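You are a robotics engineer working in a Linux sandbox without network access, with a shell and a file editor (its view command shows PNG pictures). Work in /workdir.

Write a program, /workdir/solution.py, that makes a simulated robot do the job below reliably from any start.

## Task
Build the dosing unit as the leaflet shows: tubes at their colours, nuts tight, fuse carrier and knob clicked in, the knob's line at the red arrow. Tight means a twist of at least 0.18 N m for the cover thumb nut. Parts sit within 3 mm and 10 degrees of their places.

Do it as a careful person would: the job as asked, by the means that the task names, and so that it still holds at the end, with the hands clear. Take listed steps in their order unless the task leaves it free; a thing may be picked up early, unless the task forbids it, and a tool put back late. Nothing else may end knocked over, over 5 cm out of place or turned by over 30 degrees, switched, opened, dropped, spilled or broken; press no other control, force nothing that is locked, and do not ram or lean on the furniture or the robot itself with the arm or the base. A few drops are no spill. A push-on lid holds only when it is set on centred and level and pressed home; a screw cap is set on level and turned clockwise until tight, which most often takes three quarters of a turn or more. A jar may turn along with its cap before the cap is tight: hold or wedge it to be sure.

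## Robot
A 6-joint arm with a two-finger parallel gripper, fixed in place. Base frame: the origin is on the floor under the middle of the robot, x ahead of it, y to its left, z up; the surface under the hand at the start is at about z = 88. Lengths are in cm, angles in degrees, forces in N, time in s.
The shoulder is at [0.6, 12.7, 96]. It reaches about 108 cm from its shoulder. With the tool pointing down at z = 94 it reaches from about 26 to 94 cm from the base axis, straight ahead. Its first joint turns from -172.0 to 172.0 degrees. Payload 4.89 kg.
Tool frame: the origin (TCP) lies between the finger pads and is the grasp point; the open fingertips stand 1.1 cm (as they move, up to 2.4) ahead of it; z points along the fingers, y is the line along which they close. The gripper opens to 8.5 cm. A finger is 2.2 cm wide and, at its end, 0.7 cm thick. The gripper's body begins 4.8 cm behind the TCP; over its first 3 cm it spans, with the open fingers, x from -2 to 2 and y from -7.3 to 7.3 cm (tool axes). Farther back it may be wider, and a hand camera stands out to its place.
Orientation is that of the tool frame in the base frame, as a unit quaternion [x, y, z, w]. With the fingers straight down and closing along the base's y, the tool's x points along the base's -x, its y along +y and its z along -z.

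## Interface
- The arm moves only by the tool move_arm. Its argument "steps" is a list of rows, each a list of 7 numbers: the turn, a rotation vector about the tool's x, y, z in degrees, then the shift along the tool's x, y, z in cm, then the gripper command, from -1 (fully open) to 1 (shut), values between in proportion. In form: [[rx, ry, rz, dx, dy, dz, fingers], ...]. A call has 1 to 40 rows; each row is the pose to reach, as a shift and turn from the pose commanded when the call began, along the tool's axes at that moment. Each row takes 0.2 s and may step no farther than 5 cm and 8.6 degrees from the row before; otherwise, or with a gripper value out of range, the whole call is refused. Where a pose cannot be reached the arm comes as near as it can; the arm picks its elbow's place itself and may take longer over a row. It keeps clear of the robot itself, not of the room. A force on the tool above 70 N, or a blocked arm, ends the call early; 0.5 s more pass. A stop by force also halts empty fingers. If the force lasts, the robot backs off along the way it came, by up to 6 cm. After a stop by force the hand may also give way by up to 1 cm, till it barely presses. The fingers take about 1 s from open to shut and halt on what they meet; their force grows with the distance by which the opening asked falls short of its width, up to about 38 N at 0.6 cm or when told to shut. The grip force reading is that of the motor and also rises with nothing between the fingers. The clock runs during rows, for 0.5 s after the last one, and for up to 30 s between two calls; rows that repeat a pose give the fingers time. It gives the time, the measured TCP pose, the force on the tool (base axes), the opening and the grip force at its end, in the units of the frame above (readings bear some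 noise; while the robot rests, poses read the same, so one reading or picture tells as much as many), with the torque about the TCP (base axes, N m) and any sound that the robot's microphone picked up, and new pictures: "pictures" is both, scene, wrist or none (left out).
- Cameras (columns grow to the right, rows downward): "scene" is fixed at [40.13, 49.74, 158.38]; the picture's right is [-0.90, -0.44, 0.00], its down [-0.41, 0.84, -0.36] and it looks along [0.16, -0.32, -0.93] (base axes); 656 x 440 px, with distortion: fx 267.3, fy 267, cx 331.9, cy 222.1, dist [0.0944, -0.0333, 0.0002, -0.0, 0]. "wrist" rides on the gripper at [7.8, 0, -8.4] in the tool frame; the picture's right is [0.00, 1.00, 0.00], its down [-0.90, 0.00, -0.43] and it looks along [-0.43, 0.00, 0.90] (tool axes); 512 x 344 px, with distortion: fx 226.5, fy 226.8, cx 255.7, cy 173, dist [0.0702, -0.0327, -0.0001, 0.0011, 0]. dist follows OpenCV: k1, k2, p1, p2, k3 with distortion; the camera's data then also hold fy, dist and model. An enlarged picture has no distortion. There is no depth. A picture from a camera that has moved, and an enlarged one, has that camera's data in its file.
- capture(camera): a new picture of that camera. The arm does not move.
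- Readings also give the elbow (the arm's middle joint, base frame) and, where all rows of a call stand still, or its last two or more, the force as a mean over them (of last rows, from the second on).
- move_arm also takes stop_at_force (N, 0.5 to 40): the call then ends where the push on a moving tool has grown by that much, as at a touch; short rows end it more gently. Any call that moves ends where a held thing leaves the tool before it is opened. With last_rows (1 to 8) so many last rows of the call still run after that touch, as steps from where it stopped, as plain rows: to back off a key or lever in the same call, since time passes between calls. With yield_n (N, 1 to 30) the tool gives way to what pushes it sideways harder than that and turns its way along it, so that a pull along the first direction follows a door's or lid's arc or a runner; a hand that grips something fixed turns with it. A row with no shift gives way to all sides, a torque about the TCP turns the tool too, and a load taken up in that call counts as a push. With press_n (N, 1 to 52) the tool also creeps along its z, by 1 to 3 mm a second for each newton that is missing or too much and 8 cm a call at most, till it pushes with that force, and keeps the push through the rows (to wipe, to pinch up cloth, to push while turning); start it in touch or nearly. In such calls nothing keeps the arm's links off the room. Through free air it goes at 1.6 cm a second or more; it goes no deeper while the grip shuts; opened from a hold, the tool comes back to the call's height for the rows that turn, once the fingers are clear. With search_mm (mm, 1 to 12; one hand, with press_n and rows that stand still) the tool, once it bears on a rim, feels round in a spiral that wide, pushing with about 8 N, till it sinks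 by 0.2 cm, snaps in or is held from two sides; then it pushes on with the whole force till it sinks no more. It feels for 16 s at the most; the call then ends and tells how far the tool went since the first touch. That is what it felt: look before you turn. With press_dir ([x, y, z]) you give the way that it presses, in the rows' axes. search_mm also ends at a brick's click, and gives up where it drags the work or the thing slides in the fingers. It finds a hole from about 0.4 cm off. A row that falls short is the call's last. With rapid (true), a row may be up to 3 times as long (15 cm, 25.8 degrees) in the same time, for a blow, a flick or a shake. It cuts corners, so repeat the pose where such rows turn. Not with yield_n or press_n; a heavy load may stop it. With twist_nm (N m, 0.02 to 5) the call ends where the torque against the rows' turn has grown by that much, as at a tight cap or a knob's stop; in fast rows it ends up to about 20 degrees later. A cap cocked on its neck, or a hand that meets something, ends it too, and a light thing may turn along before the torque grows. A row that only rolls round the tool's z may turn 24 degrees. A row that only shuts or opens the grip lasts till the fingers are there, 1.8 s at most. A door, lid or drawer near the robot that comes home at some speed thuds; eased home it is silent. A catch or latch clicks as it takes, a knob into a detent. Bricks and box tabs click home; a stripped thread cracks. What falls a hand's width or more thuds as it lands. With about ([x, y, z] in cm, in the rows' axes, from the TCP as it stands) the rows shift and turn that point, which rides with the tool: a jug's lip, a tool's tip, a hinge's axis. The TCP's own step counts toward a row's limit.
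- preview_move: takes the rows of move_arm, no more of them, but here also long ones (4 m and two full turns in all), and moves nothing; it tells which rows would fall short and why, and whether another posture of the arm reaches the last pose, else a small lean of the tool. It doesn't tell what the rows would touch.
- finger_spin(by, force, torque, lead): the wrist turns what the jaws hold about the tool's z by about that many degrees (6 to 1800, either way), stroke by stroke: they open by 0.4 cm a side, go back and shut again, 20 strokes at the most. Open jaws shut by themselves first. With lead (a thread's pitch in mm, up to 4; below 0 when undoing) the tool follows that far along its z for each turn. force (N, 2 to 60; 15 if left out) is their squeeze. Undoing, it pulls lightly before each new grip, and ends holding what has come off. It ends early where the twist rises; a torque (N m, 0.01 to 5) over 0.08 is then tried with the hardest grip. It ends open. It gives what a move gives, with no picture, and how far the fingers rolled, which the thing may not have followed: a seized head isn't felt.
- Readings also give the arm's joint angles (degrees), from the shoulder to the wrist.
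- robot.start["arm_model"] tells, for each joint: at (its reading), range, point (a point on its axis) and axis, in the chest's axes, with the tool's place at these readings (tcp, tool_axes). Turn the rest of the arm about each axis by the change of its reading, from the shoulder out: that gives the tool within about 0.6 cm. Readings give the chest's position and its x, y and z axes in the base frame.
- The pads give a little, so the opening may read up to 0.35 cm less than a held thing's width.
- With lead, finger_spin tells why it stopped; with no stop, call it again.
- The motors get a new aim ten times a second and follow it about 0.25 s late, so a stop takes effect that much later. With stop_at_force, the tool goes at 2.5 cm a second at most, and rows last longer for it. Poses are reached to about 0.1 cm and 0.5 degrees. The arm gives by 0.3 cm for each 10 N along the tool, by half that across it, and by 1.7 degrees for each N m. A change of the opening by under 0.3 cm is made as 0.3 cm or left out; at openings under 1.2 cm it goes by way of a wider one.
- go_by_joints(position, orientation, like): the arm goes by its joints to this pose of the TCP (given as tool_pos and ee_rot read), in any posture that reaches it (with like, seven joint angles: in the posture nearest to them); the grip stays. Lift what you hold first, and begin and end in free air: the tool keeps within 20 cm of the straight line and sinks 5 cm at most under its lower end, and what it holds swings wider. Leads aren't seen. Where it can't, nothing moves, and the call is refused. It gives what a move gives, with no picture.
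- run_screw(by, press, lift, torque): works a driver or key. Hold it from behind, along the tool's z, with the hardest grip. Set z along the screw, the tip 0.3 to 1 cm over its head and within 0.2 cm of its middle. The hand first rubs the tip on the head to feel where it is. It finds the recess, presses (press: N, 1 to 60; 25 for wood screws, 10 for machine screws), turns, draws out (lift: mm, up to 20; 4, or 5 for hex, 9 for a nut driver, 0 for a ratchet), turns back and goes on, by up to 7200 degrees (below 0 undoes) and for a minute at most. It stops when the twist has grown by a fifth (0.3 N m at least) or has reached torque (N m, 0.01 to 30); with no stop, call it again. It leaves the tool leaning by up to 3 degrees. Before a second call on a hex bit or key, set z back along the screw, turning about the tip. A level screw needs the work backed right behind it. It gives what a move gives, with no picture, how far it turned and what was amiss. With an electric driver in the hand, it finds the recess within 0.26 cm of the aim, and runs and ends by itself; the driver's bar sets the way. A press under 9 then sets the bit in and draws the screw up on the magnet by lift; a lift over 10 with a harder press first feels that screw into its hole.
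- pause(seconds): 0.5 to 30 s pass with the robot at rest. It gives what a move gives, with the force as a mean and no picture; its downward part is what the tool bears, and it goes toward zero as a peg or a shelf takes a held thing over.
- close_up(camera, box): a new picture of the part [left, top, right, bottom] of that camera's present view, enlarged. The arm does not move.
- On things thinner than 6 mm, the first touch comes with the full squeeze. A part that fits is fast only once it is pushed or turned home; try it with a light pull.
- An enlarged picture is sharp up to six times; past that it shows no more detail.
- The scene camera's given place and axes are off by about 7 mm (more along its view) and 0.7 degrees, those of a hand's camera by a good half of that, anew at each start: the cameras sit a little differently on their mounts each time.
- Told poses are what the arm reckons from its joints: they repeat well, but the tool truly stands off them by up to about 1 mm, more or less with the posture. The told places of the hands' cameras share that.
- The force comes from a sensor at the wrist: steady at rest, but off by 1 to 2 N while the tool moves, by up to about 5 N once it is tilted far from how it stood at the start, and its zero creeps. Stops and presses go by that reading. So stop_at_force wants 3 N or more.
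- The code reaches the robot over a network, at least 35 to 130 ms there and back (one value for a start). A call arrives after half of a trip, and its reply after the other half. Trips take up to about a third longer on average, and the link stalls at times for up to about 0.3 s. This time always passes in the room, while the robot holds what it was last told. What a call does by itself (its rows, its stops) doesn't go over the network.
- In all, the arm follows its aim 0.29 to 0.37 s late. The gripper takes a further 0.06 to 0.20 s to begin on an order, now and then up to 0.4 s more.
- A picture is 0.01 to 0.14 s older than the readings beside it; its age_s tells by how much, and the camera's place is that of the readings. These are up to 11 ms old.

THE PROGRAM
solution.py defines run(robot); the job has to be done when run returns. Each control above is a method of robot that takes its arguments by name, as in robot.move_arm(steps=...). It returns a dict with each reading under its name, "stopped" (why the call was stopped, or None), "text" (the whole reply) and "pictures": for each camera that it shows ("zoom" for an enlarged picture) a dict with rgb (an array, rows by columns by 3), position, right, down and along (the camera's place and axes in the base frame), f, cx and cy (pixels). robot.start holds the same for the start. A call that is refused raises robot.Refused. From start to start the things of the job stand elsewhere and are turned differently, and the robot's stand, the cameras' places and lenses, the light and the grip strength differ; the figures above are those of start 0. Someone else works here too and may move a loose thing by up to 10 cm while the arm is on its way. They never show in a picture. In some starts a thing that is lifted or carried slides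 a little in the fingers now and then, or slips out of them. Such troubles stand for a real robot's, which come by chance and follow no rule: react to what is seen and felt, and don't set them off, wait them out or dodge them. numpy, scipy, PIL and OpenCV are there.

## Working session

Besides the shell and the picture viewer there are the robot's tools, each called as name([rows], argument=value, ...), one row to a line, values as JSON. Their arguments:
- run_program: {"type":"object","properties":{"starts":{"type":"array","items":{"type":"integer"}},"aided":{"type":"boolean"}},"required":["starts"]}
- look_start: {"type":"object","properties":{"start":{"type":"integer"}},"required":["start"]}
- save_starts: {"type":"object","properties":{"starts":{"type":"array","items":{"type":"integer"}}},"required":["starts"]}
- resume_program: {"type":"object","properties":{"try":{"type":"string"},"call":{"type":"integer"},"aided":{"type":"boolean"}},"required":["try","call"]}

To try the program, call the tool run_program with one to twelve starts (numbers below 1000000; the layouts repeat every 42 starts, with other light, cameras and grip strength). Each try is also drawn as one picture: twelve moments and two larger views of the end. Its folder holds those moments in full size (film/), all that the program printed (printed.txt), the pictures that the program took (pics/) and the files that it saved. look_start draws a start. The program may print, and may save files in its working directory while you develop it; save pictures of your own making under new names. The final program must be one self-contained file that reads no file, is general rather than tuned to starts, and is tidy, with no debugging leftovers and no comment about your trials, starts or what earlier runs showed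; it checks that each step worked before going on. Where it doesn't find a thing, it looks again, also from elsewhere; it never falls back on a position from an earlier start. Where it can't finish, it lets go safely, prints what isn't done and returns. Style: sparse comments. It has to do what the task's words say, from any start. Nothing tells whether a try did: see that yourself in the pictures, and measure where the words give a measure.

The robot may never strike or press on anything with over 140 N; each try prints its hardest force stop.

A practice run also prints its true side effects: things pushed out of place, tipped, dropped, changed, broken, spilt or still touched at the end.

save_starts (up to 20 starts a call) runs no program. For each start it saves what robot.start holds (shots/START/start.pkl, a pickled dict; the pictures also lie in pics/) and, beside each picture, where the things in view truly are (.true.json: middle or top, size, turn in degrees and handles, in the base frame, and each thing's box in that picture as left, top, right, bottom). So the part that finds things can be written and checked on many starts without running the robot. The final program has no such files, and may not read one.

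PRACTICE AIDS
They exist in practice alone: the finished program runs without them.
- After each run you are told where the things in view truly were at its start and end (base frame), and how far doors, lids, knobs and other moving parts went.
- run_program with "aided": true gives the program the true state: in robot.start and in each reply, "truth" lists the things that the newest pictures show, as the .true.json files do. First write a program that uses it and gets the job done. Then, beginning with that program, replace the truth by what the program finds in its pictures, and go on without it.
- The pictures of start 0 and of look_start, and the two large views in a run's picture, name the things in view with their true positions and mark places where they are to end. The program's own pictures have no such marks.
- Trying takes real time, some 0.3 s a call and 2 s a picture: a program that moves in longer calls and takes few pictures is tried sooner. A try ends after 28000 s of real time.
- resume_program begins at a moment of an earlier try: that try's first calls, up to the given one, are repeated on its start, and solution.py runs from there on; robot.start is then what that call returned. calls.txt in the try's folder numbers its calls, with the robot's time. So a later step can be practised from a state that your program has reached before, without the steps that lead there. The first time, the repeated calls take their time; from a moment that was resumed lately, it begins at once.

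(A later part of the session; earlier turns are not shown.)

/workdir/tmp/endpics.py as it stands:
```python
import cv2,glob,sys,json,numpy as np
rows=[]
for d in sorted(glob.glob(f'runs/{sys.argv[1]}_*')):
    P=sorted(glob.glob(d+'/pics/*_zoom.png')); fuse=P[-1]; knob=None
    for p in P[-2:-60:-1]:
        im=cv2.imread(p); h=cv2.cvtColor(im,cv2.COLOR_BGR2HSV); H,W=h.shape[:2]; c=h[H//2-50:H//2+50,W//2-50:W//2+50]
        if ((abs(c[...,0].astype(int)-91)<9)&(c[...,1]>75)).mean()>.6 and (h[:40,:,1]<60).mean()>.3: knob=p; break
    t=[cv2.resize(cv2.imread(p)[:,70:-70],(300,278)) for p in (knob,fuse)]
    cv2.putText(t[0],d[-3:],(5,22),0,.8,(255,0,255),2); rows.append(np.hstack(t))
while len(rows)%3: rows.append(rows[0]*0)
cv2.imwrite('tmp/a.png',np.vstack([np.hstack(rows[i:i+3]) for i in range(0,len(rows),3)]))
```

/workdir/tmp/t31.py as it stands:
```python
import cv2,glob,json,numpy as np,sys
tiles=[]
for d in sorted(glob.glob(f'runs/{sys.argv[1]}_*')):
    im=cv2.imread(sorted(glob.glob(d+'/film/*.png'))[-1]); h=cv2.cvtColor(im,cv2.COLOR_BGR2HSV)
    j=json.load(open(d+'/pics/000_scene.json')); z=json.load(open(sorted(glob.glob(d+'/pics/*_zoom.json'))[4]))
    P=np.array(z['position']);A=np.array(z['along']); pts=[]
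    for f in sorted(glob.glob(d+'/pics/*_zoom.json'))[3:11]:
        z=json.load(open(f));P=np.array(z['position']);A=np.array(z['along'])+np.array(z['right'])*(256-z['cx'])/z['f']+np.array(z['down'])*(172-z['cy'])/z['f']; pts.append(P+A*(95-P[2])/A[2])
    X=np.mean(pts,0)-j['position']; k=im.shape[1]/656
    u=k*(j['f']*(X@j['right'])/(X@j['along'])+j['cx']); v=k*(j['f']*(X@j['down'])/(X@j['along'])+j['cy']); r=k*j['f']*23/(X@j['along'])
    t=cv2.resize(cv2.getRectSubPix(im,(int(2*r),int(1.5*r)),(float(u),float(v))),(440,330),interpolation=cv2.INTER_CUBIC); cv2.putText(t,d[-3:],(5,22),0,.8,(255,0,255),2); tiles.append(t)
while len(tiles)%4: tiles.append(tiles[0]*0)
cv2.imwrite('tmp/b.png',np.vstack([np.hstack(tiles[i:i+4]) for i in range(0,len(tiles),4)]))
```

View /workdir/tmp/a.png

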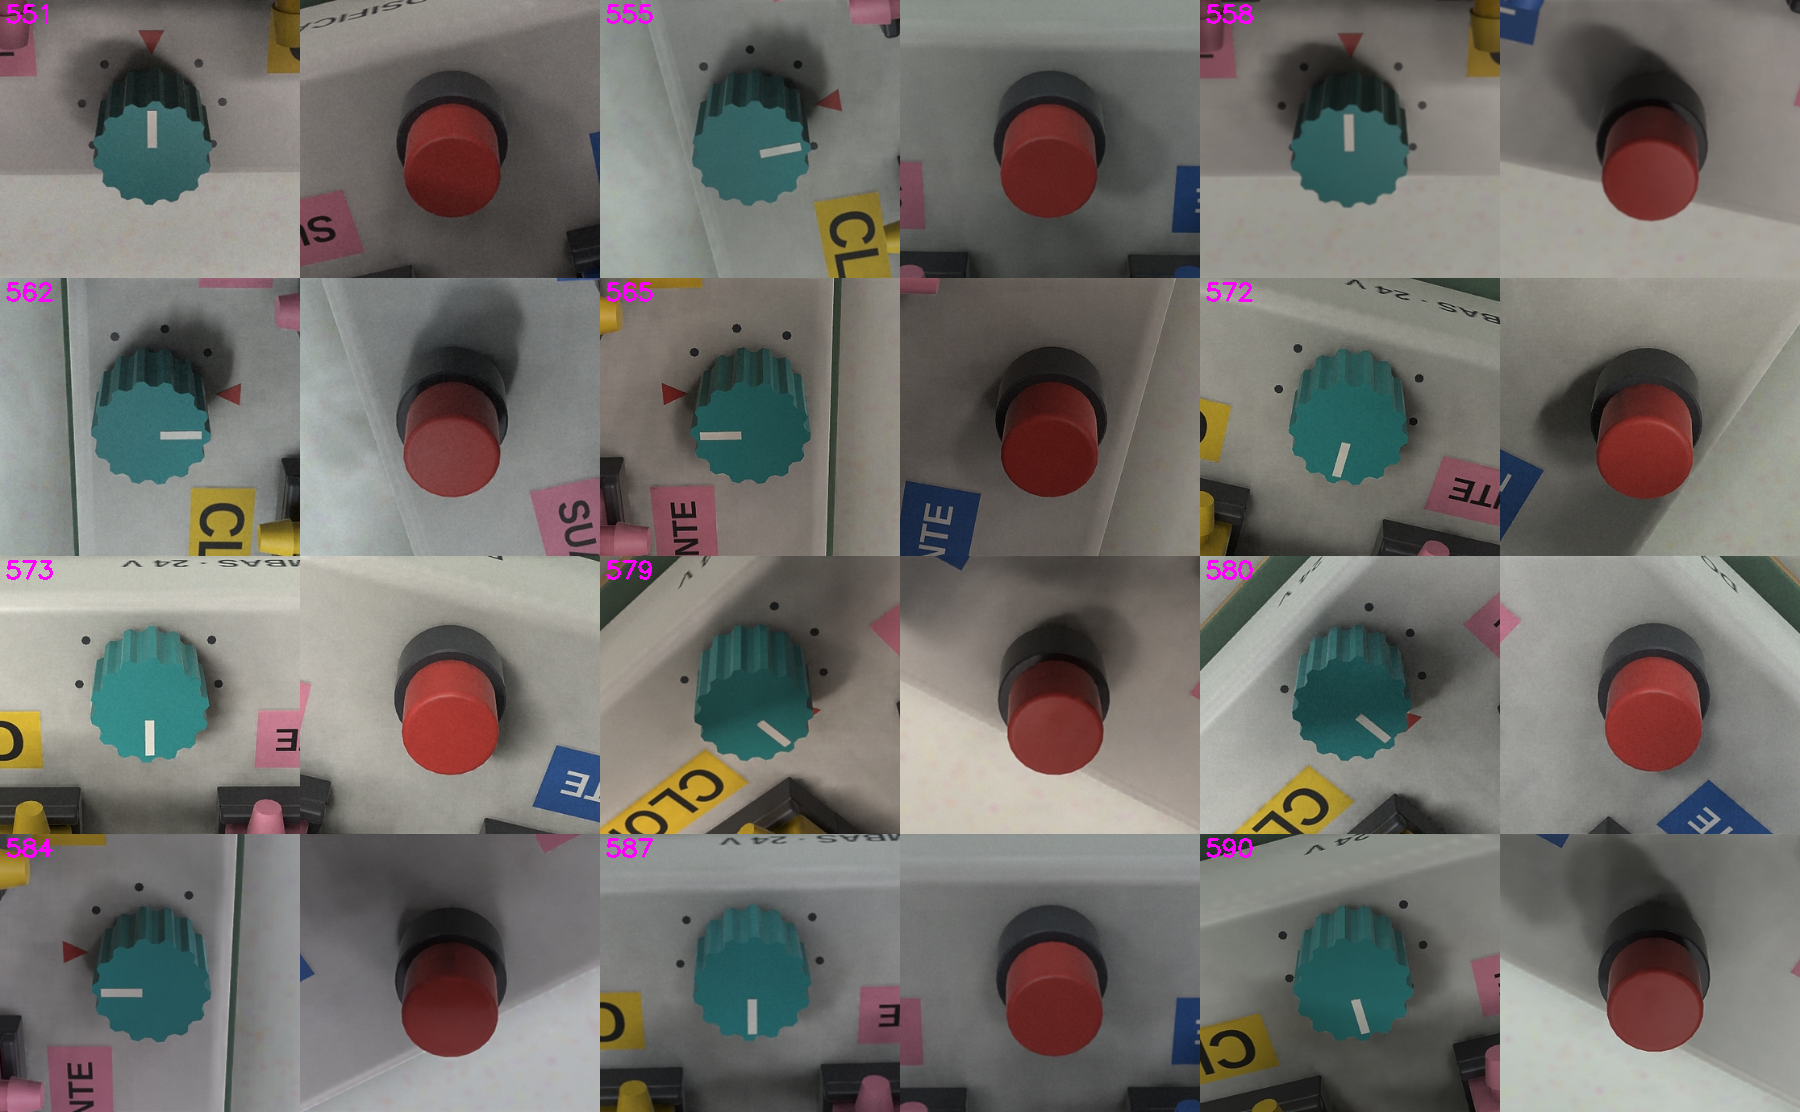

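View /workdir/tmp/b.png

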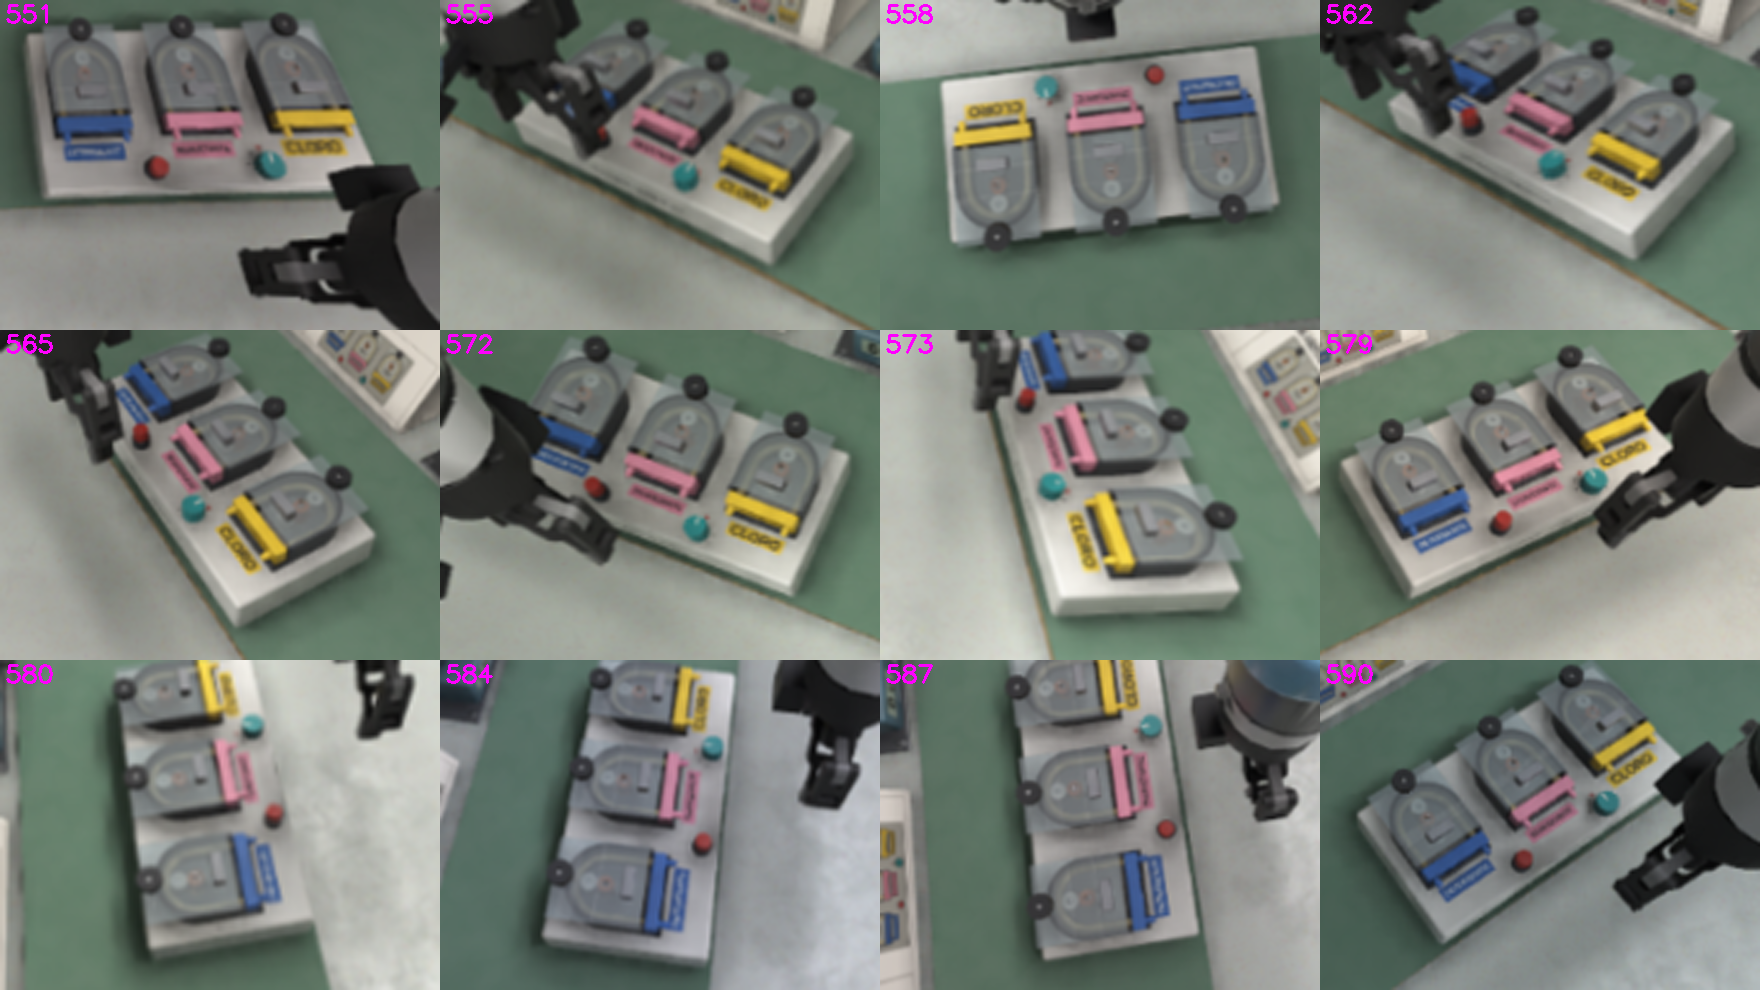

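run_program(starts=[633,636,640,643,647,650,653,659,660,666,667,680])

```text
start 633: the program ran to its end; ended at 1035 s after 537 calls; force stops 0; side effects: none; picture: runs/036_start633/film.png
truly, at the start (base frame, cm): pump rotor middle [55.5, 62.6, 90.2], turned 25.0 degrees; pump roller middle [31.6, 52.5, 90.0], turned -45.0 degrees; pump roller middle [35.1, 56.1, 90.0], turned -45.0 degrees; detergent tube cartridge middle [40.2, 77.1, 90.0], turned -135.0 degrees; pump cover middle [59.8, 12.2, 89.5], turned 67.0 degrees; pump rotor middle [57.9, 56.2, 90.2], turned -137.0 degrees; pump roller middle [60.3, 51.1, 90.0], turned -24.0 degrees; pump roller middle [52.1, 67.4, 90.0], turned 81.0 degrees; softener tube cartridge middle [24.7, 61.6, 90.0], turned -135.0 degrees; pump cover middle [81.5, 17.2, 90.0], turned -180.0 degrees; pump rotor middle [65.7, 48.6, 90.2], turned 35.0 degrees; pump roller middle [43.5, 68.9, 90.0], turned 18.0 degrees; pump roller middle [51.7, 60.0, 90.0], turned -100.0 degrees; bleach tube cartridge middle [32.5, 69.4, 90.0], turned -135.0 degrees; pump cover middle [87.0, 29.3, 90.0], turned 45.0 degrees; cover thumb nut middle [70.7, 28.1, 89.9], turned 89.0 degrees
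truly, at the end (base frame, cm): pump rotor middle [45.7, 51.1, 95.1], turned -45.0 degrees; pump roller middle [52.8, 41.5, 95.3], turned -61.0 degrees; pump roller middle [63.7, 35.7, 95.3], turned -49.0 degrees; detergent tube cartridge middle [44.6, 50.0, 95.6], turned -45.0 degrees; pump cover middle [62.9, 34.9, 97.4], turned -45.0 degrees; pump rotor middle [62.4, 34.4, 95.1], turned 135.0 degrees; pump roller middle [55.3, 44.0, 95.3], turned -12.0 degrees; pump roller middle [47.0, 52.4, 95.3], turned 79.0 degrees; softener tube cartridge middle [53.0, 41.7, 95.6], turned -45.0 degrees; pump cover middle [54.6, 43.3, 97.4], turned -45.0 degrees; pump rotor middle [54.1, 42.8, 95.1], turned -45.0 degrees; pump roller middle [44.5, 49.8, 95.3], turned 1.0 degrees; pump roller middle [61.1, 33.1, 95.3], turned -89.0 degrees; bleach tube cartridge middle [61.3, 33.3, 95.6], turned -45.0 degrees; pump cover middle [46.2, 51.6, 97.4], turned -45.0 degrees; cover thumb nut middle [49.0, 54.3, 97.6], turned 104.0 degrees
The dosing unit is built.

start 636: the program ran to its end; ended at 1103 s after 577 calls; force stops 0; side effects: none; picture: runs/036_start636/film.png
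truly, at the start (base frame, cm): pump rotor middle [62.6, -48.5, 90.2], turned -65.0 degrees; pump roller middle [36.8, -31.8, 88.8], turned 31.0 degrees; pump roller middle [56.1, -28.1, 90.0], turned -135.0 degrees; detergent tube cartridge middle [77.1, -33.2, 90.0], turned 135.0 degrees; pump cover middle [8.6, -67.6, 90.0], turned 165.0 degrees; pump rotor middle [58.7, -44.3, 90.2], turned 99.0 degrees; pump roller middle [59.6, -31.6, 90.0], turned -135.0 degrees; pump roller middle [65.6, -39.5, 90.0], turned 118.0 degrees; softener tube cartridge middle [61.6, -17.6, 90.0], turned 135.0 degrees; pump cover middle [22.0, -72.7, 90.0], turned -45.0 degrees; pump rotor middle [47.5, -61.5, 90.2], turned -120.0 degrees; pump roller middle [68.7, -36.7, 90.0], turned 72.0 degrees; pump roller middle [66.7, -44.1, 90.0], turned 8.0 degrees; bleach tube cartridge middle [69.4, -25.4, 90.0], turned 135.0 degrees; pump cover middle [31.2, -83.9, 90.0], turned 42.0 degrees; cover thumb nut middle [29.5, -66.0, 89.9], turned -135.0 degrees
truly, at the end (base frame, cm): pump rotor middle [51.1, -38.7, 95.1], turned -135.0 degrees; pump roller middle [49.8, -37.4, 95.3], turned 30.0 degrees; pump roller middle [41.5, -45.8, 95.3], turned -140.0 degrees; detergent tube cartridge middle [50.0, -37.6, 95.6], turned -135.0 degrees; pump cover middle [51.6, -39.2, 97.4], turned -135.0 degrees; pump rotor middle [34.4, -55.4, 95.1], turned 45.0 degrees; pump roller middle [52.3, -40.0, 95.3], turned -166.0 degrees; pump roller middle [35.7, -56.7, 95.3], turned 113.0 degrees; softener tube cartridge middle [41.7, -45.9, 95.6], turned -135.0 degrees; pump cover middle [43.3, -47.5, 97.4], turned -135.0 degrees; pump rotor middle [42.8, -47.1, 95.1], turned -135.0 degrees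; pump roller middle [33.1, -54.1, 95.3], turned 57.0 degrees; pump roller middle [44.0, -48.3, 95.3], turned -8.0 degrees; bleach tube cartridge middle [33.3, -54.3, 95.6], turned -135.0 degrees; pump cover middle [34.9, -55.9, 97.4], turned -135.0 degrees; cover thumb nut middle [46.0, -50.3, 97.6], turned -124.0 degrees
blue tube: it left the fingers
yellow tube: it left the fingers
cover: it is no longer there
The dosing unit is built.

start 640: the program ran to its end; ended at 1088 s after 544 calls; force stops 0; side effects: none; picture: runs/036_start640/film.png
truly, at the start (base frame, cm): pump rotor middle [72.0, -42.2, 90.2], turned -139.0 degrees; pump roller middle [70.6, -9.8, 90.0], turned -106.0 degrees; pump roller middle [77.3, -13.9, 90.0], turned -135.0 degrees; detergent tube cartridge middle [98.3, -19.1, 90.0], turned 135.0 degrees; pump cover middle [31.8, -50.6, 90.0], turned -152.0 degrees; pump rotor middle [80.6, -17.7, 90.2], turned -107.0 degrees; pump roller middle [87.6, -29.9, 90.0], turned -26.0 degrees; pump roller middle [84.4, -21.0, 90.0], turned -135.0 degrees; softener tube cartridge middle [82.8, -3.5, 90.0], turned 135.0 degrees; pump cover middle [44.3, -58.8, 90.0], turned -43.0 degrees; pump rotor middle [66.8, -45.2, 90.2], turned 68.0 degrees; pump roller middle [82.7, -28.0, 90.0], turned 68.0 degrees; pump roller middle [78.3, -32.4, 90.0], turned -64.0 degrees; bleach tube cartridge middle [90.6, -11.3, 90.0], turned 135.0 degrees; pump cover middle [55.0, -69.6, 90.0], turned 166.0 degrees; cover thumb nut middle [47.8, -50.9, 89.9], turned 90.0 degrees
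truly, at the end (base frame, cm): pump rotor middle [64.0, -32.9, 95.1], turned -135.0 degrees; pump roller middle [54.4, -39.9, 95.3], turned -63.0 degrees; pump roller middle [62.7, -31.6, 95.3], turned -159.0 degrees; detergent tube cartridge middle [71.2, -23.4, 95.6], turned -135.0 degrees; pump cover middle [72.8, -25.1, 97.4], turned -135.0 degrees; pump rotor middle [72.4, -24.6, 95.1], turned -133.0 degrees; pump roller middle [71.0, -23.4, 95.3], turned -27.0 degrees; pump roller middle [65.2, -34.1, 95.3], turned -158.0 degrees; softener tube cartridge middle [62.9, -31.8, 95.6], turned -135.0 degrees; pump cover middle [64.5, -33.4, 97.4], turned -135.0 degrees; pump rotor middle [55.6, -41.3, 95.1], turned 43.0 degrees; pump roller middle [73.7, -25.8, 95.3], turned 48.0 degrees; pump roller middle [56.8, -42.5, 95.3], turned -93.0 degrees; bleach tube cartridge middle [54.5, -40.1, 95.6], turned -135.0 degrees; pump cover middle [56.1, -41.8, 97.4], turned -135.0 degrees; cover thumb nut middle [67.2, -36.1, 97.6], turned 99.0 degrees
cover: it left the fingers
The dosing unit is built.

start 643: the program ran to its end; ended at 1054 s after 545 calls; force stops 0; side effects: none; picture: runs/036_start643/film.png
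truly, at the start (base frame, cm): pump rotor middle [73.0, -36.2, 90.2], turned -47.0 degrees; pump roller middle [69.1, -21.2, 90.0], turned -48.0 degrees; pump roller middle [69.0, -42.9, 90.0], turned -163.0 degrees; detergent tube cartridge middle [91.3, -26.1, 90.0], turned 135.0 degrees; pump cover middle [21.1, -53.7, 89.6], turned 69.0 degrees; pump rotor middle [69.8, -50.7, 90.2], turned 38.0 degrees; pump roller middle [80.6, -36.9, 90.0], turned 5.0 degrees; pump roller middle [73.7, -25.0, 90.0], turned -119.0 degrees; softener tube cartridge middle [75.7, -10.6, 90.0], turned 135.0 degrees; pump cover middle [36.2, -65.6, 90.0], turned -45.0 degrees; pump rotor middle [55.7, -54.9, 90.2], turned 131.0 degrees; pump roller middle [64.5, -46.3, 90.0], turned 70.0 degrees; pump roller middle [79.5, -30.9, 90.0], turned 60.0 degrees; bleach tube cartridge middle [83.5, -18.3, 90.0], turned 135.0 degrees; pump cover middle [43.5, -72.9, 90.0], turned -45.0 degrees; cover thumb nut middle [43.3, -61.5, 89.9], turned 132.0 degrees
truly, at the end (base frame, cm): pump rotor middle [48.6, -48.3, 95.1], turned -136.0 degrees; pump roller middle [55.6, -38.7, 95.3], turned 11.0 degrees; pump roller middle [66.5, -32.9, 95.3], turned -156.0 degrees; detergent tube cartridge middle [64.2, -30.5, 95.6], turned -135.0 degrees; pump cover middle [49.0, -48.9, 97.4], turned -135.0 degrees; pump rotor middle [65.2, -31.6, 95.1], turned 44.0 degrees; pump roller middle [47.3, -47.0, 95.3], turned -11.0 degrees; pump roller middle [49.8, -49.6, 95.3], turned -136.0 degrees; softener tube cartridge middle [55.8, -38.8, 95.6], turned -135.0 degrees; pump cover middle [65.8, -32.2, 97.4], turned -135.0 degrees; pump rotor middle [56.9, -40.0, 95.1], turned -135.0 degrees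; pump roller middle [58.2, -41.2, 95.3], turned 22.0 degrees; bleach tube cartridge middle [47.5, -47.2, 95.6], turned -135.0 degrees; pump cover middle [57.4, -40.4, 97.4], turned -135.0 degrees; cover thumb nut middle [60.1, -43.2, 97.6], turned 135.0 degrees; cover thumb nut middle [68.5, -34.8, 97.6], turned -128.0 degrees
roller: the fingers did not close on it
fuse: it is no longer there
The dosing unit is built.

start 647: the program ran to its end; ended at 948 s after 519 calls; force stops 0; side effects: none; picture: runs/036_start647/film.png
truly, at the start (base frame, cm): pump rotor middle [83.1, 19.1, 90.2], turned 165.0 degrees; pump roller middle [52.5, 24.4, 88.8], turned 155.0 degrees; pump roller middle [81.0, 3.9, 90.0], turned 8.0 degrees; detergent tube cartridge middle [83.0, 36.1, 90.0], turned -180.0 degrees; pump cover middle [58.3, -29.0, 90.0], turned 88.0 degrees; pump rotor middle [74.4, 25.0, 90.2], turned 76.0 degrees; pump roller middle [78.6, 8.3, 90.0], turned -170.0 degrees; pump roller middle [78.0, 15.3, 90.0], turned 68.0 degrees; softener tube cartridge middle [61.0, 36.1, 90.0], turned -180.0 degrees; pump cover middle [72.0, -30.8, 90.0], turned 0.0 degrees; pump rotor middle [80.3, -2.1, 90.2], turned -158.0 degrees; pump roller middle [83.5, 10.4, 90.0], turned 136.0 degrees; pump roller middle [84.5, 24.8, 90.0], turned -90.0 degrees; bleach tube cartridge middle [72.0, 36.1, 90.0], turned -180.0 degrees; pump cover middle [88.5, -29.6, 89.9], turned -106.0 degrees; cover thumb nut middle [72.5, -20.8, 89.9], turned -90.0 degrees
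truly, at the end (base frame, cm): pump rotor middle [68.5, -9.8, 95.1], turned 90.0 degrees; pump roller middle [70.3, -9.8, 95.3], turned 138.0 degrees; pump roller middle [70.3, 2.0, 95.3], turned 23.0 degrees; detergent tube cartridge middle [66.9, 13.8, 95.6], turned -90.0 degrees; pump cover middle [69.1, 13.8, 97.4], turned -90.0 degrees; pump rotor middle [68.5, 13.8, 95.1], turned 90.0 degrees; pump roller middle [70.2, 13.8, 95.3], turned -170.0 degrees; pump roller middle [66.7, -9.8, 95.3], turned 94.0 degrees; softener tube cartridge middle [66.9, 2.0, 95.6], turned -90.0 degrees; pump cover middle [69.2, 2.0, 97.4], turned -90.0 degrees; pump rotor middle [68.5, 2.0, 95.1], turned -90.0 degrees; pump roller middle [66.7, 13.8, 95.3], turned 139.0 degrees; pump roller middle [66.7, 2.0, 95.3], turned -108.0 degrees; bleach tube cartridge middle [67.0, -9.8, 95.6], turned -90.0 degrees; pump cover middle [69.1, -9.8, 97.4], turned -90.0 degrees; cover thumb nut middle [73.0, 13.8, 97.6], turned -78.0 degrees
The dosing unit is built.

start 650: the program ran to its end; ended at 1306 s after 656 calls; force stops 0; side effects: none; picture: runs/036_start650/film.png
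truly, at the start (base frame, cm): pump rotor middle [65.3, -30.2, 90.2], turned -13.0 degrees; pump roller middle [60.7, -26.7, 90.0], turned 159.0 degrees; pump roller middle [70.3, -40.0, 90.0], turned -117.0 degrees; detergent tube cartridge middle [84.2, -33.2, 90.0], turned 135.0 degrees; pump cover middle [15.3, -65.5, 90.0], turned 31.0 degrees; pump rotor middle [61.6, -48.9, 90.2], turned 3.0 degrees; pump roller middle [66.5, -45.7, 90.0], turned 102.0 degrees; pump roller middle [68.0, -36.5, 90.0], turned -37.0 degrees; softener tube cartridge middle [68.6, -17.6, 90.0], turned 135.0 degrees; pump cover middle [29.1, -72.7, 90.0], turned -45.0 degrees; pump rotor middle [50.4, -59.1, 90.2], turned 137.0 degrees; pump roller middle [73.2, -37.2, 90.0], turned -112.0 degrees; pump roller middle [64.9, -51.9, 90.0], turned -37.0 degrees; bleach tube cartridge middle [76.4, -25.4, 90.0], turned 135.0 degrees; pump cover middle [34.1, -82.5, 90.0], turned 136.0 degrees; cover thumb nut middle [36.5, -66.0, 89.9], turned -135.0 degrees
truly, at the end (base frame, cm): pump rotor middle [58.2, -38.7, 95.1], turned 46.0 degrees; pump roller middle [59.5, -40.0, 95.3], turned 140.0 degrees; pump roller middle [48.5, -45.8, 95.3], turned -119.0 degrees; detergent tube cartridge middle [57.1, -37.6, 95.6], turned -135.0 degrees; pump cover middle [50.4, -47.5, 97.4], turned -135.0 degrees; pump rotor middle [49.8, -47.0, 95.1], turned 46.0 degrees; pump roller middle [42.7, -56.6, 95.3], turned 58.0 degrees; softener tube cartridge middle [48.7, -45.9, 95.6], turned -135.0 degrees; pump cover middle [42.0, -55.8, 97.4], turned -135.0 degrees; pump rotor middle [41.4, -55.4, 95.1], turned 45.0 degrees; pump roller middle [51.1, -48.3, 95.3], turned -115.0 degrees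; pump roller middle [56.9, -37.5, 95.3], turned -37.0 degrees; bleach tube cartridge middle [40.3, -54.2, 95.6], turned -135.0 degrees; pump cover middle [58.7, -39.2, 97.4], turned -135.0 degrees; cover thumb nut middle [61.4, -41.9, 97.6], turned -123.0 degrees; cover thumb nut middle [53.0, -50.3, 97.6], turned -45.0 degrees
rotor: it is no longer there
blue tube: it left the fingers
blue tube: it left the fingers
blue tube: it left the fingers
The dosing unit is built.

start 653: the program ran to its end; ended at 1017 s after 537 calls; force stops 0; side effects: none; picture: runs/036_start653/film.png
truly, at the start (base frame, cm): pump rotor middle [65.5, 50.6, 90.2], turned -51.0 degrees; pump roller middle [38.7, 45.5, 90.0], turned -45.0 degrees; pump roller middle [44.4, 48.9, 90.0], turned 117.0 degrees; detergent tube cartridge middle [47.3, 70.1, 90.0], turned -135.0 degrees; pump cover middle [68.7, 6.0, 89.5], turned 54.0 degrees; pump rotor middle [59.2, 51.7, 90.2], turned -172.0 degrees; pump roller middle [71.3, 49.6, 90.0], turned -179.0 degrees; pump roller middle [46.2, 52.5, 90.0], turned -120.0 degrees; softener tube cartridge middle [31.8, 54.5, 90.0], turned -135.0 degrees; pump cover middle [86.8, 15.0, 90.0], turned 45.0 degrees; pump rotor middle [72.0, 40.7, 90.2], turned 161.0 degrees; pump roller middle [56.4, 57.5, 90.0], turned 167.0 degrees; pump roller middle [60.0, 59.5, 90.0], turned -108.0 degrees; bleach tube cartridge middle [39.5, 62.3, 90.0], turned -135.0 degrees; pump cover middle [98.8, 25.0, 90.0], turned -2.0 degrees; cover thumb nut middle [77.6, 19.7, 89.9], turned -164.0 degrees
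truly, at the end (base frame, cm): pump rotor middle [52.8, 44.1, 95.1], turned -46.0 degrees; pump roller middle [59.9, 34.5, 95.3], turned -68.0 degrees; pump roller middle [68.2, 26.1, 95.3], turned 54.0 degrees; detergent tube cartridge middle [51.8, 42.9, 95.6], turned -45.0 degrees; pump cover middle [61.7, 36.2, 97.4], turned -45.0 degrees; pump rotor middle [69.5, 27.3, 95.1], turned 135.0 degrees; pump roller middle [54.1, 45.3, 95.3], turned -122.0 degrees; softener tube cartridge middle [60.0, 34.6, 95.6], turned -45.0 degrees; pump cover middle [53.4, 44.6, 97.4], turned -45.0 degrees; pump rotor middle [61.2, 35.7, 95.1], turned 134.0 degrees; pump roller middle [70.7, 28.6, 95.3], turned 157.0 degrees; pump roller middle [62.5, 36.9, 95.3], turned -126.0 degrees; bleach tube cartridge middle [68.4, 26.3, 95.6], turned -45.0 degrees; pump cover middle [70.0, 27.9, 97.4], turned -45.0 degrees; cover thumb nut middle [64.4, 38.9, 97.6], turned -155.0 degrees; cover thumb nut middle [56.1, 47.3, 97.6], turned -34.0 degrees
roller: it is no longer there
The dosing unit is built.

start 659: the program ran to its end; ended at 1100 s after 547 calls; force stops 0; side effects: none; picture: runs/036_start659/film.png
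truly, at the start (base frame, cm): pump rotor middle [83.6, 2.4, 90.2], turned -37.0 degrees; pump roller middle [56.7, 13.1, 90.0], turned 45.0 degrees; pump roller middle [77.9, 18.0, 90.0], turned -89.0 degrees; detergent tube cartridge middle [83.0, 26.1, 90.0], turned -180.0 degrees; pump cover middle [53.1, -34.4, 89.6], turned -73.0 degrees; pump rotor middle [83.7, 10.3, 90.2], turned -83.0 degrees; pump roller middle [85.3, 16.0, 90.0], turned -68.0 degrees; pump roller middle [82.6, -5.9, 90.0], turned 157.0 degrees; softener tube cartridge middle [61.0, 26.1, 90.0], turned -180.0 degrees; pump cover middle [72.0, -40.8, 90.0], turned 0.0 degrees; pump rotor middle [85.2, -20.4, 90.2], turned 100.0 degrees; pump roller middle [77.2, -8.7, 90.0], turned -112.0 degrees; pump roller middle [77.5, 2.5, 90.0], turned -127.0 degrees; bleach tube cartridge middle [72.0, 26.1, 90.0], turned -180.0 degrees; pump cover middle [83.7, -43.8, 90.0], turned 99.0 degrees; cover thumb nut middle [72.5, -30.8, 89.9], turned -90.0 degrees
truly, at the end (base frame, cm): pump rotor middle [68.5, -19.8, 95.1], turned -90.0 degrees; pump roller middle [66.7, -8.0, 95.3], turned 94.0 degrees; pump roller middle [70.3, -8.0, 95.3], turned -107.0 degrees; detergent tube cartridge middle [66.9, 3.8, 95.6], turned -90.0 degrees; pump cover middle [69.2, -8.0, 97.4], turned -90.0 degrees; pump rotor middle [68.5, -8.0, 95.1], turned -90.0 degrees; pump roller middle [70.3, 3.8, 95.3], turned -80.0 degrees; pump roller middle [66.7, 3.8, 95.3], turned 172.0 degrees; softener tube cartridge middle [66.9, -8.0, 95.6], turned -90.0 degrees; pump cover middle [69.2, 3.8, 97.4], turned -90.0 degrees; pump rotor middle [68.5, 3.8, 95.1], turned 89.0 degrees; pump roller middle [66.7, -19.8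, 95.3], turned -111.0 degrees; pump roller middle [70.3, -19.8, 95.3], turned -143.0 degrees; bleach tube cartridge middle [66.9, -19.8, 95.6], turned -90.0 degrees; pump cover middle [69.2, -19.9, 97.4], turned -90.0 degrees; cover thumb nut middle [73.1, 3.8, 97.6], turned -77.0 degrees
rotor: it is no longer there
The dosing unit is built.

start 660: the program ran to its end; ended at 1047 s after 569 calls; force stops 0; side effects: none; picture: runs/036_start660/film.png
truly, at the start (base frame, cm): pump rotor middle [69.7, -55.5, 90.2], turned -65.0 degrees; pump roller middle [52.3, -26.0, 88.8], turned 13.0 degrees; pump roller middle [65.9, -40.0, 90.0], turned 122.0 degrees; detergent tube cartridge middle [84.2, -40.2, 90.0], turned 135.0 degrees; pump cover middle [12.7, -76.2, 89.8], turned 120.0 degrees; pump rotor middle [63.6, -59.3, 90.2], turned -145.0 degrees; pump roller middle [70.0, -37.9, 90.0], turned -142.0 degrees; pump roller middle [68.2, -43.5, 90.0], turned -150.0 degrees; softener tube cartridge middle [68.7, -24.7, 90.0], turned 135.0 degrees; pump cover middle [29.1, -79.8, 90.0], turned -45.0 degrees; pump rotor middle [49.4, -68.9, 90.2], turned -45.0 degrees; pump roller middle [67.9, -50.8, 90.0], turned 172.0 degrees; pump roller middle [74.5, -48.0, 90.0], turned -36.0 degrees; bleach tube cartridge middle [76.4, -32.5, 90.0], turned 135.0 degrees; pump cover middle [34.2, -92.7, 90.0], turned -118.0 degrees; cover thumb nut middle [34.6, -71.3, 89.9], turned 47.0 degrees
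truly, at the end (base frame, cm): pump roller middle [56.9, -44.4, 95.3], turned -2.0 degrees; pump roller middle [40.2, -61.1, 95.3], turned 60.0 degrees; detergent tube cartridge middle [57.1, -44.6, 95.6], turned -135.0 degrees; pump cover middle [42.0, -62.9, 97.4], turned -135.0 degrees; pump rotor middle [58.2, -45.8, 95.1], turned -136.0 degrees; pump roller middle [48.5, -52.8, 95.3], turned -157.0 degrees; pump roller middle [42.8, -63.7, 95.3], turned 138.0 degrees; softener tube cartridge middle [48.8, -52.9, 95.6], turned -135.0 degrees; pump cover middle [58.7, -46.3, 97.4], turned -135.0 degrees; pump rotor middle [41.5, -62.4, 95.1], turned 45.0 degrees; pump roller middle [59.4, -47.0, 95.3], turned 157.0 degrees; pump roller middle [51.1, -55.4, 95.3], turned -70.0 degrees; bleach tube cartridge middle [40.4, -61.3, 95.6], turned -135.0 degrees; pump cover middle [50.4, -54.6, 97.4], turned -135.0 degrees; cover thumb nut middle [53.1, -57.3, 97.6], turned 53.0 degrees; cover thumb nut middle [61.4, -49.0, 97.6], turned 116.0 degrees
cover: it is no longer there
The dosing unit is built.

start 666: the program ran to its end; ended at 1097 s after 569 calls; force stops 0; side effects: none; picture: runs/036_start666/film.png
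truly, at the start (base frame, cm): pump rotor middle [57.5, 60.6, 90.2], turned -9.0 degrees; pump roller middle [47.8, 30.8, 88.8], turned 172.0 degrees; pump roller middle [56.8, 68.8, 90.0], turned 57.0 degrees; detergent tube cartridge middle [43.8, 80.7, 90.0], turned -135.0 degrees; pump cover middle [71.5, 12.8, 89.7], turned -153.0 degrees; pump rotor middle [64.8, 62.6, 90.2], turned 54.0 degrees; pump roller middle [39.2, 59.9, 90.0], turned -115.0 degrees; pump roller middle [46.0, 70.7, 90.0], turned -90.0 degrees; softener tube cartridge middle [27.7, 52.0, 88.8], turned -75.0 degrees; pump cover middle [83.3, 25.6, 90.0], turned 45.0 degrees; pump rotor middle [70.8, 56.4, 90.2], turned -44.0 degrees; pump roller middle [61.0, 56.3, 90.0], turned 130.0 degrees; pump roller middle [41.9, 67.5, 90.0], turned 153.0 degrees; bleach tube cartridge middle [36.0, 72.9, 90.0], turned -135.0 degrees; pump cover middle [95.0, 37.7, 89.9], turned -39.0 degrees; cover thumb nut middle [76.4, 29.8, 89.9], turned -39.0 degrees
truly, at the end (base frame, cm): pump rotor middle [57.6, 46.3, 95.1], turned -46.0 degrees; pump roller middle [50.6, 55.9, 95.3], turned -22.0 degrees; pump roller middle [56.4, 45.1, 95.3], turned 44.0 degrees; detergent tube cartridge middle [48.2, 53.6, 95.6], turned -45.0 degrees; pump cover middle [58.1, 46.8, 97.4], turned -45.0 degrees; pump rotor middle [66.0, 37.9, 95.1], turned -44.0 degrees; pump roller middle [58.9, 47.6, 95.3], turned -132.0 degrees; pump roller middle [67.2, 39.2, 95.3], turned -104.0 degrees; softener tube cartridge middle [56.5, 45.2, 95.6], turned -45.0 degrees; pump cover middle [49.8, 55.2, 97.4], turned -45.0 degrees; pump rotor middle [49.3, 54.6, 95.1], turned -45.0 degrees; pump roller middle [48.0, 53.4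, 95.3], turned 127.0 degrees; pump roller middle [64.7, 36.7, 95.3], turned 134.0 degrees; bleach tube cartridge middle [64.8, 36.9, 95.6], turned -45.0 degrees; pump cover middle [66.5, 38.4, 97.4], turned -45.0 degrees; cover thumb nut middle [60.9, 49.5, 97.6], turned -33.0 degrees
The dosing unit is built.

start 667: the program ran to its end; ended at 1053 s after 571 calls; force stops 0; side effects: none; picture: runs/036_start667/film.png
truly, at the start (base frame, cm): pump rotor middle [52.6, -59.4, 90.2], turned -8.0 degrees; pump roller middle [50.6, -30.1, 90.0], turned -105.0 degrees; pump roller middle [64.0, -39.8, 90.0], turned 141.0 degrees; detergent tube cartridge middle [77.1, -40.2, 90.0], turned 135.0 degrees; pump cover middle [8.2, -66.4, 89.6], turned -165.0 degrees; pump rotor middle [61.0, -42.1, 90.2], turned 43.0 degrees; pump roller middle [56.4, -38.1, 90.0], turned 22.0 degrees; pump roller middle [55.8, -52.5, 90.0], turned -44.0 degrees; softener tube cartridge middle [61.6, -24.7, 90.0], turned 135.0 degrees; pump cover middle [19.7, -80.5, 90.0], turned -121.0 degrees; pump rotor middle [44.4, -64.9, 90.2], turned -32.0 degrees; pump roller middle [65.4, -48.6, 90.0], turned 81.0 degrees; pump roller middle [63.2, -51.8, 90.0], turned 34.0 degrees; bleach tube cartridge middle [69.4, -32.5, 90.0], turned 135.0 degrees; pump cover middle [29.3, -87.0, 90.0], turned -45.0 degrees; cover thumb nut middle [29.5, -73.0, 89.9], turned -135.0 degrees
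truly, at the end (base frame, cm): pump rotor middle [51.1, -45.7, 95.1], turned 45.0 degrees; pump roller middle [49.9, -44.4, 95.3], turned -119.0 degrees; pump roller middle [52.4, -47.0, 95.3], turned 124.0 degrees; detergent tube cartridge middle [50.0, -44.7, 95.6], turned -135.0 degrees; pump cover middle [34.9, -63.0, 97.4], turned -135.0 degrees; pump rotor middle [42.8, -54.0, 95.1], turned 45.0 degrees; pump roller middle [33.2, -61.2, 95.3], turned -55.0 degrees; pump roller middle [35.7, -63.7, 95.3], turned 122.0 degrees; softener tube cartridge middle [41.7, -53.0, 95.6], turned -135.0 degrees; pump cover middle [51.6, -46.3, 97.4], turned -135.0 degrees; pump rotor middle [34.4, -62.4, 95.1], turned 45.0 degrees; pump roller middle [41.5, -52.8, 95.3], turned 124.0 degrees; pump roller middle [44.0, -55.3, 95.3], turned 31.0 degrees; bleach tube cartridge middle [33.4, -61.3, 95.6], turned -135.0 degrees; pump cover middle [43.2, -54.5, 97.4], turned -135.0 degrees; cover thumb nut middle [46.0, -57.3, 97.6], turned -124.0 degrees
roller: it is no longer there
The dosing unit is built.

start 680: the program ran to its end; ended at 1123 s after 586 calls; force stops 0; side effects: none; picture: runs/036_start680/film.png
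truly, at the start (base frame, cm): pump rotor middle [51.9, 74.4, 90.2], turned -58.0 degrees; pump roller middle [39.8, 42.9, 88.8], turned -102.0 degrees; pump roller middle [61.4, 61.0, 90.0], turned 18.0 degrees; detergent tube cartridge middle [40.2, 84.2, 90.0], turned -135.0 degrees; pump cover middle [63.1, 17.0, 89.5], turned -155.0 degrees; pump rotor middle [59.6, 66.4, 90.2], turned 138.0 degrees; pump roller middle [49.2, 69.3, 90.0], turned -8.0 degrees; pump roller middle [53.0, 63.5, 90.0], turned -30.0 degrees; softener tube cartridge middle [21.5, 58.5, 88.8], turned 37.0 degrees; pump cover middle [83.9, 24.1, 90.0], turned -50.0 degrees; pump rotor middle [69.6, 48.2, 90.2], turned -42.0 degrees; pump roller middle [45.3, 78.1, 90.0], turned 9.0 degrees; pump roller middle [44.9, 70.5, 90.0], turned -55.0 degrees; bleach tube cartridge middle [32.5, 76.4, 90.0], turned -135.0 degrees; pump cover middle [91.8, 39.8, 89.9], turned 59.0 degrees; cover thumb nut middle [73.0, 36.6, 89.9], turned -45.0 degrees
truly, at the end (base frame, cm): pump rotor middle [54.1, 49.8, 95.1], turned -46.0 degrees; pump roller middle [44.5, 56.9, 95.3], turned -102.0 degrees; pump roller middle [63.7, 42.7, 95.3], turned 31.0 degrees; detergent tube cartridge middle [44.7, 57.1, 95.6], turned -45.0 degrees; pump cover middle [54.5, 50.3, 97.4], turned -45.0 degrees; pump rotor middle [45.8, 58.2, 95.1], turned 135.0 degrees; pump roller middle [47.0, 59.4, 95.3], turned -10.0 degrees; pump roller middle [61.2, 40.2, 95.3], turned -45.0 degrees; softener tube cartridge middle [53.0, 48.8, 95.6], turned -45.0 degrees; pump cover middle [46.3, 58.8, 97.4], turned -46.0 degrees; pump rotor middle [62.4, 41.5, 95.1], turned -46.0 degrees; pump roller middle [52.8, 48.6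, 95.3], turned -20.0 degrees; pump roller middle [55.4, 51.0, 95.3], turned -71.0 degrees; bleach tube cartridge middle [61.3, 40.4, 95.6], turned -46.0 degrees; pump cover middle [63.0, 42.0, 97.4], turned -45.0 degrees; cover thumb nut middle [65.7, 44.7, 97.6], turned -35.0 degrees
The dosing unit is built.
```

```bash
cd /workdir && python3 tmp/endpics.py 036; python3 tmp/t31.py 036; cmp solution.py tmp/sol_035.py && cmp solution.py runs/036_start680/solution.py && echo same; grep -n "open(\|pickle\|import os\|imwrite\|imread" solution.py; grep -n "#" solution.py | grep -v "# -----" | cut -c1-150
```

```text
same
272:# The unit's frame lies on its top at the middle shaft, with x towards the studs.
309:# What stands about the unit, as ranges of x and y and a top, for the hand to keep clear of.
367:# Colours are a hue with its tolerance, then ranges of saturation and of brightness against the unit's case.
603:    # Rolls about the line of sight and changes of distance are complex factors on the outline.
1143:# A way to put a part down: how far that is from done, its poses, and the lean at which it is next taken.
1240:# From how far above and in front a part comes down, how proud it may then stand, and the turns at which it fits.
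```

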